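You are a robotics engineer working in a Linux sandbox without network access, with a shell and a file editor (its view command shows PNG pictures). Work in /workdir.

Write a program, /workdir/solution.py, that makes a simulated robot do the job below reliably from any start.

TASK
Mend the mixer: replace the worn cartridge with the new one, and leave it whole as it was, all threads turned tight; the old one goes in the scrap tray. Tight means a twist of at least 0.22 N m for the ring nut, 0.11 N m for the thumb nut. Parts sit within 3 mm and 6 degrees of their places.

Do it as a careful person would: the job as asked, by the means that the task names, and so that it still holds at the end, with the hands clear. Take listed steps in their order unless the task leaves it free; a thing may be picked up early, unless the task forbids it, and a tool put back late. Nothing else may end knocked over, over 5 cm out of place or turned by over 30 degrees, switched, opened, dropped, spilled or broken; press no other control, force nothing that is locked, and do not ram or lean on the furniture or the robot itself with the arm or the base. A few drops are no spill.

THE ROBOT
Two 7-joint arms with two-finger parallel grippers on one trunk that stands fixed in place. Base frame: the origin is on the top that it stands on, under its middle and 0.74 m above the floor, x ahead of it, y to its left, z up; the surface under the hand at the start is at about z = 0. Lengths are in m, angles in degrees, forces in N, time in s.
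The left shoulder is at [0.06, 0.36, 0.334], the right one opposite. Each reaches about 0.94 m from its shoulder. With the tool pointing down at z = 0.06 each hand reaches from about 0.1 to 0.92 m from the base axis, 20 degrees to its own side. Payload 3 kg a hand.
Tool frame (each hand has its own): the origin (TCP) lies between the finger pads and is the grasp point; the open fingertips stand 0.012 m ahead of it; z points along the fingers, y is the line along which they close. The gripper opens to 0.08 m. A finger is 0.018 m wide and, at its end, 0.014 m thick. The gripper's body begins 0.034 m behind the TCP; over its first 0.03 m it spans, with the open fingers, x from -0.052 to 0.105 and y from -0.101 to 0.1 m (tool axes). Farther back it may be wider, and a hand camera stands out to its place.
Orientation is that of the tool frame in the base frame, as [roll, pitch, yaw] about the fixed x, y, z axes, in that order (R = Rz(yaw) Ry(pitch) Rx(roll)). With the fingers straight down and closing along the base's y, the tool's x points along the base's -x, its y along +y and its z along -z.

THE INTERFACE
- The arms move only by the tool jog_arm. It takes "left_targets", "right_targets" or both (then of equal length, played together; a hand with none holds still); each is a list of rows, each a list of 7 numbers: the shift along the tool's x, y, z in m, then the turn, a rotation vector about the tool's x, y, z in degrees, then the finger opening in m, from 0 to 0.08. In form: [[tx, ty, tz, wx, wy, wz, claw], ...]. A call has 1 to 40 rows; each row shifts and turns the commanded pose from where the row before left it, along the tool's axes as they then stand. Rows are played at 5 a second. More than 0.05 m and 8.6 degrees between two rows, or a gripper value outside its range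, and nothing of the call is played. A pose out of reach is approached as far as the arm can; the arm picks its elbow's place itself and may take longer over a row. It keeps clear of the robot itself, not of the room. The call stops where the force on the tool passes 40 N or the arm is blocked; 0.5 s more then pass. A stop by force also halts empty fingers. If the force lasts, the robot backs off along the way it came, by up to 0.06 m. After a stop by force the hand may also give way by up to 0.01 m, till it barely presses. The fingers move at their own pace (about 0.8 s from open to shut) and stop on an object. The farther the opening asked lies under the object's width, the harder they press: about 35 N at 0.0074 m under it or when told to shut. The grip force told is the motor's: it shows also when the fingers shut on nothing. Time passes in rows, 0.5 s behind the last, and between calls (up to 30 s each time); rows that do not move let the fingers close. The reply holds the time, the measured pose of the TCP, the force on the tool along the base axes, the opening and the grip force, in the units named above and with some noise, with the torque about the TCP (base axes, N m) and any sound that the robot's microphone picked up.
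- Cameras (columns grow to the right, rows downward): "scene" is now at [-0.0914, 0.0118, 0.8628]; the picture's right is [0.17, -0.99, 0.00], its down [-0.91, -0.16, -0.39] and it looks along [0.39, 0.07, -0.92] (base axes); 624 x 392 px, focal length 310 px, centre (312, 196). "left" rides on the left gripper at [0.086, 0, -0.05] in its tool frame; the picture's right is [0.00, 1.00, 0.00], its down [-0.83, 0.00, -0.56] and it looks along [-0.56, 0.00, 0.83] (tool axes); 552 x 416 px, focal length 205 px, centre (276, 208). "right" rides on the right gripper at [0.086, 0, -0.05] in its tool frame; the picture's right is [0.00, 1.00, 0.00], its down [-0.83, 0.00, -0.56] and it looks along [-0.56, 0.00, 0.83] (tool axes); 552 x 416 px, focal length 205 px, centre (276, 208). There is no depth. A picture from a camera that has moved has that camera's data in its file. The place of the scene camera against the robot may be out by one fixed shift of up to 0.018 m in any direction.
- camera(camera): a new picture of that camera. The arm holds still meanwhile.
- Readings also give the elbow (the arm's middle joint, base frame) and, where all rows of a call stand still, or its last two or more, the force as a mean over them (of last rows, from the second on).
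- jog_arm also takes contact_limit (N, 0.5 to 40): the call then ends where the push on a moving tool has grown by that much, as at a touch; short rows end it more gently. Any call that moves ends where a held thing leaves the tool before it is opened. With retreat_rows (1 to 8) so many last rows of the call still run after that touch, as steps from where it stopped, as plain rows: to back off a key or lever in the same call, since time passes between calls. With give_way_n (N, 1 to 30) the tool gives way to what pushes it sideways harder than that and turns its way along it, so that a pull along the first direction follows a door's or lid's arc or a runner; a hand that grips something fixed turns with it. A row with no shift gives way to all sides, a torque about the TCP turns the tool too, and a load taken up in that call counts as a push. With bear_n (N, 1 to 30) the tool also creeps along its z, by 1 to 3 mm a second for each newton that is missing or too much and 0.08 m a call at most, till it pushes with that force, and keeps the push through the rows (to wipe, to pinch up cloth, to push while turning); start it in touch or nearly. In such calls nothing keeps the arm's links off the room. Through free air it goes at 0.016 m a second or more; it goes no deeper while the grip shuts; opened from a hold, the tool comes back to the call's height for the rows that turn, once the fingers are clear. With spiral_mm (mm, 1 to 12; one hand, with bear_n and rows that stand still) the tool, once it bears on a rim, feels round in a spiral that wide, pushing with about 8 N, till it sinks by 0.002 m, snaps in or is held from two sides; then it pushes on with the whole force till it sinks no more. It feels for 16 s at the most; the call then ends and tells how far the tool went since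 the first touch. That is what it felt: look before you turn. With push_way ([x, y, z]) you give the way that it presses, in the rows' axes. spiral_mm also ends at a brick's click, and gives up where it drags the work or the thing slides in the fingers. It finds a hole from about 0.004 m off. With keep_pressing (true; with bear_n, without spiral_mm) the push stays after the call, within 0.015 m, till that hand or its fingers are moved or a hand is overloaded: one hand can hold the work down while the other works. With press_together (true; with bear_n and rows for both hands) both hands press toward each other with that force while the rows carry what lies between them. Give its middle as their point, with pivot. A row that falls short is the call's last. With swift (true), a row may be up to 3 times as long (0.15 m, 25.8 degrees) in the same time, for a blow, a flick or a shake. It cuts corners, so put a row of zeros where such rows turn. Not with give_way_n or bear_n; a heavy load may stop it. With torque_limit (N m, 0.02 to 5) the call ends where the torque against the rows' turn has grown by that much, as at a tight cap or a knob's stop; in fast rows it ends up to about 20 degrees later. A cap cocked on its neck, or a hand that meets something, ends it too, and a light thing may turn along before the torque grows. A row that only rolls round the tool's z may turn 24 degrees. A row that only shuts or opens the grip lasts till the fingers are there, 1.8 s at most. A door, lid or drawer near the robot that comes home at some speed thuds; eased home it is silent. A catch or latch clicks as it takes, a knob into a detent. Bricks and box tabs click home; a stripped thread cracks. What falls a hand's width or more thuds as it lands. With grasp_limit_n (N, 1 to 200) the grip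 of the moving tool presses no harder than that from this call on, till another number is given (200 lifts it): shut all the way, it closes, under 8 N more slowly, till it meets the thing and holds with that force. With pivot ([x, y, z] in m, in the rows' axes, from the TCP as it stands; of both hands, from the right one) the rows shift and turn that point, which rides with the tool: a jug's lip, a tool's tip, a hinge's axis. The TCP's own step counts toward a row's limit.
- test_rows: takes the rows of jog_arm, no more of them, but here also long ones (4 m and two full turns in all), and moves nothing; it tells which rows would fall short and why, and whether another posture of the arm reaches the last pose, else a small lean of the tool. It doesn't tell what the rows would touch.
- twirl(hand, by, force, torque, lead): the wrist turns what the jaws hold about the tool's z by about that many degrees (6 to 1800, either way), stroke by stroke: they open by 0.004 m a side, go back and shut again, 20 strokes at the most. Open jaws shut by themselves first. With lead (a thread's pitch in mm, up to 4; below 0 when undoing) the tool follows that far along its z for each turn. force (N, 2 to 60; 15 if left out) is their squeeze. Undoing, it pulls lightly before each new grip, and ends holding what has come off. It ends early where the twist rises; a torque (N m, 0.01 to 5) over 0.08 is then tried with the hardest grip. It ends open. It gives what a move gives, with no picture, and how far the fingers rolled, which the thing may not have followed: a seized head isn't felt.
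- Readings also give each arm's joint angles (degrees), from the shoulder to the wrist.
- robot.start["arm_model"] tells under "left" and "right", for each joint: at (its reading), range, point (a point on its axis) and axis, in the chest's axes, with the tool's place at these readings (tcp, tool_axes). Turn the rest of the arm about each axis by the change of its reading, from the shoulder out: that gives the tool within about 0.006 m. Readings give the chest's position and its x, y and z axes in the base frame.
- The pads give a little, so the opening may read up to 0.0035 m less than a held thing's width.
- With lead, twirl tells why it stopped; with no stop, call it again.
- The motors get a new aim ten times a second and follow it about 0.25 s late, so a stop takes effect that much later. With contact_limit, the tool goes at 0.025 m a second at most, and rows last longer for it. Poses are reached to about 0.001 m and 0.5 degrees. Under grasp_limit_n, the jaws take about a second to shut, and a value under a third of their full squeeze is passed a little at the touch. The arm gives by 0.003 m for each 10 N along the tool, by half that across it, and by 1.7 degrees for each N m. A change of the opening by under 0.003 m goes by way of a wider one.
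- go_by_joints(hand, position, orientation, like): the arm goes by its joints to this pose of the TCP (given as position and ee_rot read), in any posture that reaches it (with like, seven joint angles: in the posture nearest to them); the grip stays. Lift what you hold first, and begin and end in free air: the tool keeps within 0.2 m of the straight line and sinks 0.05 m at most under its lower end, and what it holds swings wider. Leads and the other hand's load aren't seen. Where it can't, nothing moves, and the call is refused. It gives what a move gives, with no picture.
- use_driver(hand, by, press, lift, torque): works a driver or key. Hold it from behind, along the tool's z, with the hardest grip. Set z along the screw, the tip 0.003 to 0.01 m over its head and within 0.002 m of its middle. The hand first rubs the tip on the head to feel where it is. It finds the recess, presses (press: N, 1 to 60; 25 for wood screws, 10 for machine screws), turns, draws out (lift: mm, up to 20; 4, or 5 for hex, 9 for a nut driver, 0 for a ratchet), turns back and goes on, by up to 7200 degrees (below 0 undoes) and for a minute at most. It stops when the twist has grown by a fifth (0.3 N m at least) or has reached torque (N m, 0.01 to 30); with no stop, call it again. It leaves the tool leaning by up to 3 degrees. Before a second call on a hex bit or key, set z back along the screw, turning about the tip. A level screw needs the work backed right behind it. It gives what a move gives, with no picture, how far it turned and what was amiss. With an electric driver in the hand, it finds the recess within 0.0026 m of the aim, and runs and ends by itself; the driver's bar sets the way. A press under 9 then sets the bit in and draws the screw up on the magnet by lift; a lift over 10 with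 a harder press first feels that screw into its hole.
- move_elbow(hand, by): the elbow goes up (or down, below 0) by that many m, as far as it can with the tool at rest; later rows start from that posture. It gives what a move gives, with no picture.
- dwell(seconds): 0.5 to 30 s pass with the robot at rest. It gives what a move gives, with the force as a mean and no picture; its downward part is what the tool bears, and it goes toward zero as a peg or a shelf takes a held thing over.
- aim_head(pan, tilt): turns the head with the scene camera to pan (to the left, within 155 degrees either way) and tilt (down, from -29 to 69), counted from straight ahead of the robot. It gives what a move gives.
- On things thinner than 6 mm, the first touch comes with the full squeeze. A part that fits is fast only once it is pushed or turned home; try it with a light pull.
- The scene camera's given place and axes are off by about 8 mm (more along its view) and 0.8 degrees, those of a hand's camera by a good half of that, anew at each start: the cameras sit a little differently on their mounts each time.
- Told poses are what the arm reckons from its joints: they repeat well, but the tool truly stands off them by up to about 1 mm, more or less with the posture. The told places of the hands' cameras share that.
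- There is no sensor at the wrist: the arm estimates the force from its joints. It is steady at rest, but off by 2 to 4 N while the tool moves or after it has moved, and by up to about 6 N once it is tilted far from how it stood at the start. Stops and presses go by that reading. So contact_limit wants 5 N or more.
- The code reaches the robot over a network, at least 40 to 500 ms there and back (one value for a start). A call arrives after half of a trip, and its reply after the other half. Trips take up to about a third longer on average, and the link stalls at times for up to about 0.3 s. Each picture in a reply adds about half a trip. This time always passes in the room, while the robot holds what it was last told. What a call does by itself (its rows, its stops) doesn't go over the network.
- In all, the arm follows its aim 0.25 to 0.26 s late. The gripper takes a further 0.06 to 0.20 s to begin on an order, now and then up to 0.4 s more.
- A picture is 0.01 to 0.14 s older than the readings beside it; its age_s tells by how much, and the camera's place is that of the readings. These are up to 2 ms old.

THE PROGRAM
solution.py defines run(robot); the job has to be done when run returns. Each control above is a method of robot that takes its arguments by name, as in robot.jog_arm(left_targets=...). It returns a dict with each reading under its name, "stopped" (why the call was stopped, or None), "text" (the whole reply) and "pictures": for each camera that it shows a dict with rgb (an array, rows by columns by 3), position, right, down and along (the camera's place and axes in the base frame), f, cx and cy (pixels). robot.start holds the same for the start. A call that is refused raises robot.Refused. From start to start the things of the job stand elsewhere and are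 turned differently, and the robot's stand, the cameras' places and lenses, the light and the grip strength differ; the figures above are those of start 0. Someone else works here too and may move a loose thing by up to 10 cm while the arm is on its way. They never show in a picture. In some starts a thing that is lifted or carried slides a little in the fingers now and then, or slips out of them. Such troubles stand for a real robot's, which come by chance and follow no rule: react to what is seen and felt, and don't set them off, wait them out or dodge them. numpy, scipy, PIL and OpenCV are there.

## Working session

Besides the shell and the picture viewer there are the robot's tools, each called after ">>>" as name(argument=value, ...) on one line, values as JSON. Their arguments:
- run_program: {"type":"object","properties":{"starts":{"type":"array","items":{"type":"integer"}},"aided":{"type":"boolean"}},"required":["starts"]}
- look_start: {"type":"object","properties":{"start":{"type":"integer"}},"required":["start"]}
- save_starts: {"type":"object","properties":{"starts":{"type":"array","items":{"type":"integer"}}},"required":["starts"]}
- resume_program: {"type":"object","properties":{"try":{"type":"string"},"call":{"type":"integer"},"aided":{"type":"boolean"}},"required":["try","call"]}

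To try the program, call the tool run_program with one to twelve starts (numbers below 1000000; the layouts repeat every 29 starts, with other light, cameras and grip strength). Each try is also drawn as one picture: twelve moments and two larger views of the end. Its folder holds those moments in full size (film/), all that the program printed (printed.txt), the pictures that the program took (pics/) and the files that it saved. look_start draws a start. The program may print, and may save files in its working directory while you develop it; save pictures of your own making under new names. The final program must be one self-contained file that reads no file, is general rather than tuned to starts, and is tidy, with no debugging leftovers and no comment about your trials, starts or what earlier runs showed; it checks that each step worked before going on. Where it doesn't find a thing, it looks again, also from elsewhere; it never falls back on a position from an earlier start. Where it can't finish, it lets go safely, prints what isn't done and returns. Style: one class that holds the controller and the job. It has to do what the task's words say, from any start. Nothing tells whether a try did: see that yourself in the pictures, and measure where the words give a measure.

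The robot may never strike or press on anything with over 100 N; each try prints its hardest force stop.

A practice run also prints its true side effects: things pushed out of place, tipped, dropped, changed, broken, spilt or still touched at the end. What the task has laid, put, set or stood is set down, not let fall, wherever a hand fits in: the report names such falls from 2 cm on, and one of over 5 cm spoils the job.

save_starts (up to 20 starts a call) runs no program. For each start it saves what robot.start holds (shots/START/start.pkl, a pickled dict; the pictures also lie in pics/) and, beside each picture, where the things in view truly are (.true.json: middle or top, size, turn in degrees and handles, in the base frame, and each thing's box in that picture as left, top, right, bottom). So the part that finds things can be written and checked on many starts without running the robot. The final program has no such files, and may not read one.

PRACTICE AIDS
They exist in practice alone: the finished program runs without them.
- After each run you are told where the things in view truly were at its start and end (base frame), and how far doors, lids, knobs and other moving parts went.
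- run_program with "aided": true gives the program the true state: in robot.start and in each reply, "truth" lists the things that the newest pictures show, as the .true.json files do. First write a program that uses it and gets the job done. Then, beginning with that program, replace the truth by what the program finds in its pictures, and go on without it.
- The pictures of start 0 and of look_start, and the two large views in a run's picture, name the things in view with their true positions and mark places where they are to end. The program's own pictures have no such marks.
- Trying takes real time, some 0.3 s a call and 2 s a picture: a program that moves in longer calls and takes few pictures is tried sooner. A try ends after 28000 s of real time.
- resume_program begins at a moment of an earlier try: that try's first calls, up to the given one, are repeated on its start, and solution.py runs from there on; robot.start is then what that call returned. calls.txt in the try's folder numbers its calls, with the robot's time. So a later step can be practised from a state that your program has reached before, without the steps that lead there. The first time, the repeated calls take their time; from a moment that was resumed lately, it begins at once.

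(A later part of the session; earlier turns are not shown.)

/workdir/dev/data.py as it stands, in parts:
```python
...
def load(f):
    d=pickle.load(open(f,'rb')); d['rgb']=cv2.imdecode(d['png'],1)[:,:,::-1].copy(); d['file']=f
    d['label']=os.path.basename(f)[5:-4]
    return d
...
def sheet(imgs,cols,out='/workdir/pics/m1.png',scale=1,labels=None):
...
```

```bash
cd /workdir/runs; for s in 1 2 4 6 7 9; do d=037_start$s; n=$(grep -n 'PRINT Trouble: the hand' $d/log.txt | head -1 | cut -d: -f1); echo "=== $d line $n"; head -$n $d/log.txt | grep -v unreachable | tail -9 | cut -c1-210; echo "unreachable: $(head -$n $d/log.txt | tail -130 | grep -c unreachable)"; head -$n $d/log.txt | grep unreachable | tail -2; done
```

```text
=== 037_start1 line 53
    = feel_down 0.1575 8 -> -0.0002  cpu 0.0
    > jog_arm {} t=219.2 [0.3717 0.0803 0.1659 0.0002 0.1   ] F=[-1.4, -0.4, -2.0] gap=0.0427  TRUE rel [-32.7  -0.3  -1.9] tilt 0 yaw -90.0 pop 
    = take_off -> None  cpu 0.1
  set_down t=220.6
    = spots 0 -> [284: [ 0.21    0.      0.0154 60.      0.    ] [ 0.27   -0.03    0.0154 60.      0.    ]]  cpu 0.7
DROP handle row 1 of 16
PRINT DROP handle
    > dwell {'seconds': 2} t=226.1 [ 0.311   0.0508  0.19   22.5997  0.1   ] F=[-0.3, -0.2, -1.1] gap=0.0    
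PRINT Trouble: the handle slipped out of the fingers.
unreachable: 0
=== 037_start2 line 211
      picture 33 at [0.227 0.184 0.135 0.1   0.   ]
      = candidates new cartridge view [0.2264 0.184  0.0123] 0.0300 -> [12: (0.43 lean 90 [0.2638 0.1811 0.0123]) (0.43 lean 90 [0.2638 0.181  0.0123])]  cpu 0.2
      picture 34 at [  0.227   0.184   0.134 119.8     0.1  ]
      = candidates new cartridge view [0.2264 0.184  0.0123] 0.0300 -> [12: (0.30 lean 90 [0.2637 0.1812 0.0123]) (0.28 lean 90 [0.2635 0.1814 0.0123])]  cpu 0.2
      = examine -> True ERR [-1.4 -0.8 -1.3] tilt 90/92 cpu 2.0
    = locate -> None ERR [-1.4 -0.8 -1.3] tilt 90/92 cpu 3.0
  pick new cartridge t=949.3
    = grips new cartridge -> [0: ]  cpu 0.0
PRINT Trouble: the hand finds no way there.
unreachable: 0
=== 037_start4 line 117
      picture 29 at [  0.36   -0.128   0.11  119.9    -0.2  ]
      = candidates dome cover view [ 0.3141 -0.1641  0.0242] 0.0300 -> [12: (0.14 lean 90 [ 0.2921 -0.1443  0.0242]) (0.13 lean 90 [ 0.2942 -0.1505  0.0242])]  cpu 0.3
      picture 30 at [  0.36   -0.128   0.11  210.001  -0.3  ]
      = candidates dome cover view [ 0.3141 -0.1641  0.0242] 0.0300 -> [12: (0.15 lean 90 [ 0.3147 -0.1313  0.0242]) (0.15 lean 90 [ 0.3162 -0.131   0.0242])]  cpu 0.2
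      = examine -> False ERR [-58.1 -84.5  -3.8] tilt 90/90 cpu 5.7
    picture 31 at [ 0.12  0.1   0.3  -0.2  -0.1 ]
    = candidates dome cover view [0.12 0.1  0.02] 0.2200 -> [13: (0.26 lean 90 [0.01   0.0499 0.0242]) (0.25 lean 90 [0.0028 0.0519 0.0242])]  cpu 1.7
    examine dome cover lean 90 [0.01   0.0499 0.0242] t=409.1
PRINT Trouble: the hand finds no way there.
unreachable: 0
=== 037_start6 line 132
    picture 26 at [ 0.62  0.1   0.3  -0.2   0.2 ]
    = candidates worn cartridge view [0.62 0.1  0.02] 0.2200 -> [12: (0.13 lean 0 [0.4901 0.1614 0.    ]) (0.09 lean 90 [0.479  0.1682 0.0133])]  cpu 0.7
    picture 27 at [  0.193  -0.004   0.3   239.8     0.   ]
    = candidates worn cartridge view [ 0.12 -0.2   0.02] 0.2200 -> [12: (0.05 lean 90 [-0.0638 -0.1008  0.0123]) (0.05 lean 90 [-0.0646 -0.0954  0.0123])]  cpu 0.7
    picture 28 at [ 0.62 -0.2   0.3   0.2   0.1 ]
    = candidates worn cartridge view [ 0.62 -0.2   0.02] 0.2200 -> [12: (0.05 lean 0 [ 0.5231 -0.2769  0.    ]) (0.03 lean 90 [ 0.5747 -0.2886  0.0123])]  cpu 0.8
    picture 29 at [0.347 0.322 0.3   0.2   0.1  ]
    = candidates worn cartridge view [0.38 0.4  0.02] 0.2200 -> [11: (0.06 lean 90 [0.5061 0.1501 0.0123]) (0.05 lean 90 [0.506  0.15   0.0123])]  cpu 0.8
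PRINT Trouble: the hand finds no way there.
unreachable: 0
=== 037_start7 line 105
      = examine -> False ERR [ 0.3 -0.3 -0.4] tilt 0/0 cpu 5.0
    picture 26 at [ 0.62   0.1    0.313 -0.5    0.   ]
    = candidates dome cover view [0.62 0.1  0.02] 0.2200 -> [12: (0.14 lean 90 [ 0.4701 -0.0273  0.0242]) (0.12 lean 90 [ 0.4746 -0.0176  0.0242])]  cpu 1.2
    picture 27 at [ 0.62 -0.2   0.3  -0.3   0.1 ]
    = candidates dome cover view [ 0.62 -0.2   0.02] 0.2200 -> [12: (0.20 lean 180 [ 0.7852 -0.3098  0.0352]) (0.19 lean 90 [ 0.7664 -0.3546  0.0242])]  cpu 1.5
    picture 28 at [ 0.12  0.1   0.3  -0.1   0.  ]
    = candidates dome cover view [0.12 0.1  0.02] 0.2200 -> [12: (0.29 lean 90 [0.0275 0.0514 0.0242]) (0.27 lean 90 [0.0003 0.0508 0.0242])]  cpu 1.6
    examine dome cover lean 90 [0.0275 0.0514 0.0242] t=388.9
PRINT Trouble: the hand did not arrive: it fell short.
unreachable: 0
=== 037_start9 line 147
      = candidates worn cartridge view [ 0.0955 -0.1508  0.0123] 0.0300 -> [12: (0.05 lean 90 [ 0.0695 -0.1441  0.0123]) (0.05 lean 90 [ 0.0926 -0.1132  0.0123])]  cpu 0.2
      picture 31 at [  0.124   0.015   0.13  239.7     0.1  ]
      = candidates worn cartridge view [ 0.0955 -0.1508  0.0123] 0.0300 -> [12: (0.06 lean 90 [ 0.0696 -0.1425  0.0123]) (0.05 lean 90 [ 0.0685 -0.1455  0.0123])]  cpu 0.2
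      picture 32 at [  0.124   0.015   0.13  239.7    -0.1  ]
      = candidates worn cartridge view [ 0.0955 -0.1508  0.0123] 0.0300 -> [12: (0.06 lean 90 [ 0.0697 -0.1438  0.0123]) (0.05 lean 90 [ 0.069  -0.142   0.0123])]  cpu 0.2
      = examine -> False ERR [ 0.5  0.3 -0.7] tilt 90/90 cpu 4.9
    picture 33 at [ 0.62 -0.2   0.3  -0.1  -0.2 ]
    = candidates worn cartridge view [ 0.62 -0.2   0.02] 0.2200 -> [12: (0.04 lean 0 [ 0.5535 -0.1793  0.    ]) (0.03 lean 90 [ 0.5978 -0.2349  0.0123])]  cpu 0.7
PRINT Trouble: the hand finds no way there.
unreachable: 0
```

```bash
cd /workdir/runs; for s in 10 11 13 14 22; do d=037_start$s; n=$(grep -n 'PRINT Trouble: the hand f' $d/log.txt | head -1 | cut -d: -f1); echo "=== $d line $n"; head -$n $d/log.txt | grep -v unreachable | tail -9 | cut -c1-210; echo "unreachable: $(head -$n $d/log.txt | tail -130 | grep -c unreachable)"; head -$n $d/log.txt | grep unreachable | tail -2; done
```

```text
=== 037_start10 line 156
      picture 25 at [ 0.337  0.145  0.167 -0.4   -0.1  ]
      = candidates new cartridge view [0.3364 0.1443 0.0246] 0.0300 -> [12: (0.29 lean 90 [0.3722 0.1392 0.0246]) (0.29 lean 90 [0.3722 0.1393 0.0246])]  cpu 0.2
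      picture 26 at [  0.337   0.144   0.167 119.899   0.2  ]
      = candidates new cartridge view [0.3364 0.1443 0.0246] 0.0300 -> [12: (0.29 lean 90 [0.3735 0.1391 0.0246]) (0.29 lean 90 [0.3735 0.1392 0.0246])]  cpu 0.2
      = examine -> True ERR [ 0.4  0.6 -2.5] tilt 90/93 cpu 2.0
    = locate -> None ERR [ 0.4  0.6 -2.5] tilt 90/93 cpu 2.9
  pick new cartridge t=541.4
    = grips new cartridge -> [0: ]  cpu 0.0
PRINT Trouble: the hand finds no way there.
unreachable: 0
=== 037_start11 line 209
      picture 33 at [  0.325   0.178   0.21  149.8     0.1  ]
      = candidates dome cover view [0.3249 0.1771 0.178 ] 0.0300 -> [13: (0.22 lean 90 [0.354  0.1525 0.0365]) (0.20 lean 90 [0.354  0.1533 0.0365])]  cpu 0.2
      picture 34 at [  0.324   0.177   0.209 239.7     0.4  ]
      = candidates dome cover view [0.3249 0.1771 0.178 ] 0.0300 -> [13: (0.29 lean 90 [0.3819 0.1927 0.0365]) (0.24 lean 90 [0.3572 0.1727 0.0365])]  cpu 0.3
      = examine -> True ERR [326.8 -57.9  11.1] tilt 0/84 cpu 4.4
    = locate -> None ERR [326.8 -57.9  11.1] tilt 0/84 cpu 6.3
  pick dome cover t=721.0
    = grips dome cover -> [0: ]  cpu 0.0
PRINT Trouble: the hand finds no way there.
unreachable: 0
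=== 037_start13 line 182
      picture 32 at [ 0.14   0.205  0.135 90.3   -0.1  ]
      = candidates ring nut view [0.1401 0.2651 0.0203] 0.0300 -> [12: (0.21 lean 90 [0.1489 0.2747 0.0203]) (0.19 lean 90 [0.1525 0.2533 0.0203])]  cpu 0.2
      picture 33 at [ 0.14   0.205  0.134 90.    -0.1  ]
      = candidates ring nut view [0.1401 0.2651 0.0203] 0.0300 -> [12: (0.19 lean 90 [0.138  0.2778 0.0203]) (0.18 lean 90 [0.1569 0.257  0.0203])]  cpu 0.1
      = examine -> True ERR [ 4.1  1.1 -0.7] tilt 89/99 cpu 1.4
    = locate -> None ERR [ 4.1  1.1 -0.7] tilt 89/99 cpu 5.9
  pick ring nut t=621.9
    = grips ring nut -> [0: ]  cpu 0.0
PRINT Trouble: the hand finds no way there.
unreachable: 0
=== 037_start14 line 701
      = candidates thumb nut view [ 0.502  -0.1131  0.0123] 0.0300 -> [0: ]  cpu 0.1
      picture 132 at [  0.502  -0.113   0.11  119.9    -0.1  ]
      = candidates thumb nut view [ 0.502  -0.1131  0.0123] 0.0300 -> [12: (0.25 lean 90 [ 0.4914 -0.1116  0.0123]) (0.25 lean 90 [ 0.4928 -0.1104  0.0123])]  cpu 0.2
      picture 133 at [  0.501  -0.113   0.11  209.8     0.2  ]
      = candidates thumb nut view [ 0.502  -0.1131  0.0123] 0.0300 -> [12: (0.21 lean 90 [ 0.4914 -0.1049  0.0123]) (0.21 lean 90 [ 0.491  -0.1035  0.0123])]  cpu 0.2
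      = examine -> False ERR [ 230.2 -241.2   -8.7] tilt 180/90 cpu 3.0
    picture 134 at [ 0.4  -0.19  0.3  -0.6   0.2 ]
    = candidates thumb nut view [ 0.38 -0.2   0.02] 0.2200 -> [12: (0.04 lean 90 [ 0.4251 -0.2245  0.0123]) (0.04 lean 90 [ 0.4367 -0.226   0.0123])]  cpu 0.7
PRINT Trouble: the hand finds no way there.
unreachable: 10
    unreachable [  0.33    0.      0.093 -30.     50.   ]
    unreachable [  0.27   -0.03    0.093 150.     50.   ]
=== 037_start22 line 194
      picture 37 at [0.303 0.042 0.134 0.3   0.   ]
      = candidates new cartridge view [0.3034 0.042  0.0123] 0.0300 -> [12: (0.33 lean 90 [0.3052 0.0049 0.0123]) (0.32 lean 90 [0.3052 0.005  0.0123])]  cpu 0.2
      picture 38 at [  0.304   0.042   0.152 120.2     0.3  ]
      = candidates new cartridge view [0.3034 0.042  0.0123] 0.0300 -> [12: (0.39 lean 90 [0.305  0.0053 0.0123]) (0.12 lean 90 [0.2974 0.0055 0.0123])]  cpu 0.2
      = examine -> True ERR [ 0.4  0.2 -0.2] tilt 90/91 cpu 2.0
    = locate -> None ERR [ 0.4  0.2 -0.2] tilt 90/91 cpu 3.0
  pick new cartridge t=646.4
    = grips new cartridge -> [0: ]  cpu 0.0
PRINT Trouble: the hand finds no way there.
unreachable: 0
```

```bash
cd /workdir/dev; grep -E 'picture|candidates|examine ->' ../runs/037_start4/log.txt | sed -n '12,40p' | cut -c1-170;  python - <<'E'
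import sys; sys.path.insert(0,'/workdir/dev')
from data import *
ims=[];L=[]
for r,k in ((4,14),(4,15),(4,16),(6,19),(6,20),(6,26),(7,23),(7,24),(9,30),(9,31),(13,32),(11,30)):
    d=load(glob.glob(f'/workdir/runs/037_start{r}/v{k:03d}*')[0]); ims.append(d['rgb'][::-1,::-1]); L.append(f'{r} {k} {d["label"]}')
sheet(ims,3,labels=L)
E
```

```text
    picture 12 at [ 0.51  -0.241  0.06  30.    -0.1  ]
    picture 13 at [ 0.51  -0.24   0.061 30.     0.   ]
    picture 14 at [ 0.373  0.052  0.22   0.1   -0.1  ]
    = candidates dome cover view [0.3732 0.0521 0.0302] 0.1600 -> [13: (0.26 lean 90 [0.2644 0.1299 0.0365]) (0.26 lean 90 [0.2644 0.1299 0.0365])]  cpu 1.7
      picture 15 at [ 0.224  0.131  0.135  0.1   -0.1  ]
      = candidates dome cover view [0.2845 0.131  0.0365] 0.0300 -> [12: (0.19 lean 90 [0.287  0.1288 0.0242]) (0.18 lean 90 [0.2811 0.1449 0.0365])]  cpu 0.2
      picture 16 at [  0.315   0.079   0.129 120.301   0.3  ]
      = candidates dome cover view [0.2845 0.131  0.0365] 0.0300 -> [12: (0.20 lean 90 [0.2927 0.131  0.0242]) (0.18 lean 90 [0.2996 0.1091 0.0365])]  cpu 0.2
      picture 17 at [  0.284   0.131   0.178 209.901  -0.3  ]
      = candidates dome cover view [0.2845 0.131  0.0365] 0.0300 -> [12: (0.12 lean 90 [0.266  0.1247 0.0365]) (0.11 lean 90 [0.2722 0.102  0.0365])]  cpu 0.2
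      = examine -> False ERR [-90.1 207.8   8.5] tilt 90/90 cpu 4.6
    picture 18 at [  0.374   0.052   0.26  179.999  -0.3  ]
    = candidates dome cover view [0.3732 0.0521 0.0302] 0.2400 -> [13: (0.28 lean 90 [0.3672 0.1406 0.0365]) (0.28 lean 90 [0.3674 0.1404 0.0365])]  cpu 2.1
      picture 19 at [  0.371   0.161   0.183 179.9    -0.1  ]
      = candidates dome cover view [0.3713 0.1603 0.0365] 0.0300 -> [12: (0.26 lean 90 [0.3695 0.1575 0.0365]) (0.26 lean 90 [0.3693 0.1577 0.0365])]  cpu 0.2
      picture 20 at [  0.371   0.16    0.224 240.2    -0.   ]
      = candidates dome cover view [0.3713 0.1603 0.0365] 0.0300 -> [12: (0.26 lean 90 [0.3637 0.1689 0.0365]) (0.26 lean 90 [0.3638 0.1689 0.0365])]  cpu 0.2
      picture 21 at [ 0.371  0.161  0.224 30.2   -0.2  ]
      = candidates dome cover view [0.3713 0.1603 0.0365] 0.0300 -> [12: (0.18 lean 90 [0.353  0.1489 0.0365]) (0.18 lean 90 [0.3531 0.1489 0.0365])]  cpu 0.2
      = examine -> False ERR [ -1.3 234.8   8.5] tilt 90/90 cpu 4.0
    picture 22 at [ 0.38  0.1   0.3  -0.   -0.2 ]
    = candidates dome cover view [0.38 0.1  0.02] 0.2200 -> [13: (0.25 lean 0 [0.3701 0.0328 0.    ]) (0.16 lean 7 [0.3252 0.1813 0.1139])]  cpu 1.9
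      picture 23 at [ 0.37   0.033  0.11  -0.    -0.2  ]
      = candidates dome cover view [0.3701 0.0328 0.0202] 0.0300 -> [12: (0.22 lean 0 [0.3601 0.0291 0.    ]) (0.21 lean 90 [0.3701 0.0024 0.0242])]  cpu 0.3
      picture 24 at [  0.371   0.032   0.11  120.301  -0.2  ]
      = candidates dome cover view [0.3701 0.0328 0.0202] 0.0300 -> [12: (0.21 lean 90 [ 0.3741 -0.011   0.0242]) (0.17 lean 0 [ 0.3812  0.0158 -0.    ])]  cpu 0.3
      picture 25 at [  0.37    0.033   0.11  210.     -0.3  ]
      = candidates dome cover view [0.3701 0.0328 0.0202] 0.0300 -> [12: (0.22 lean 0 [0.396  0.0362 0.    ]) (0.18 lean 90 [0.3766 0.0108 0.0242])]  cpu 0.3
      = examine -> False ERR [ -1.9 109.8 -10.4] tilt 90/0 cpu 6.0
```

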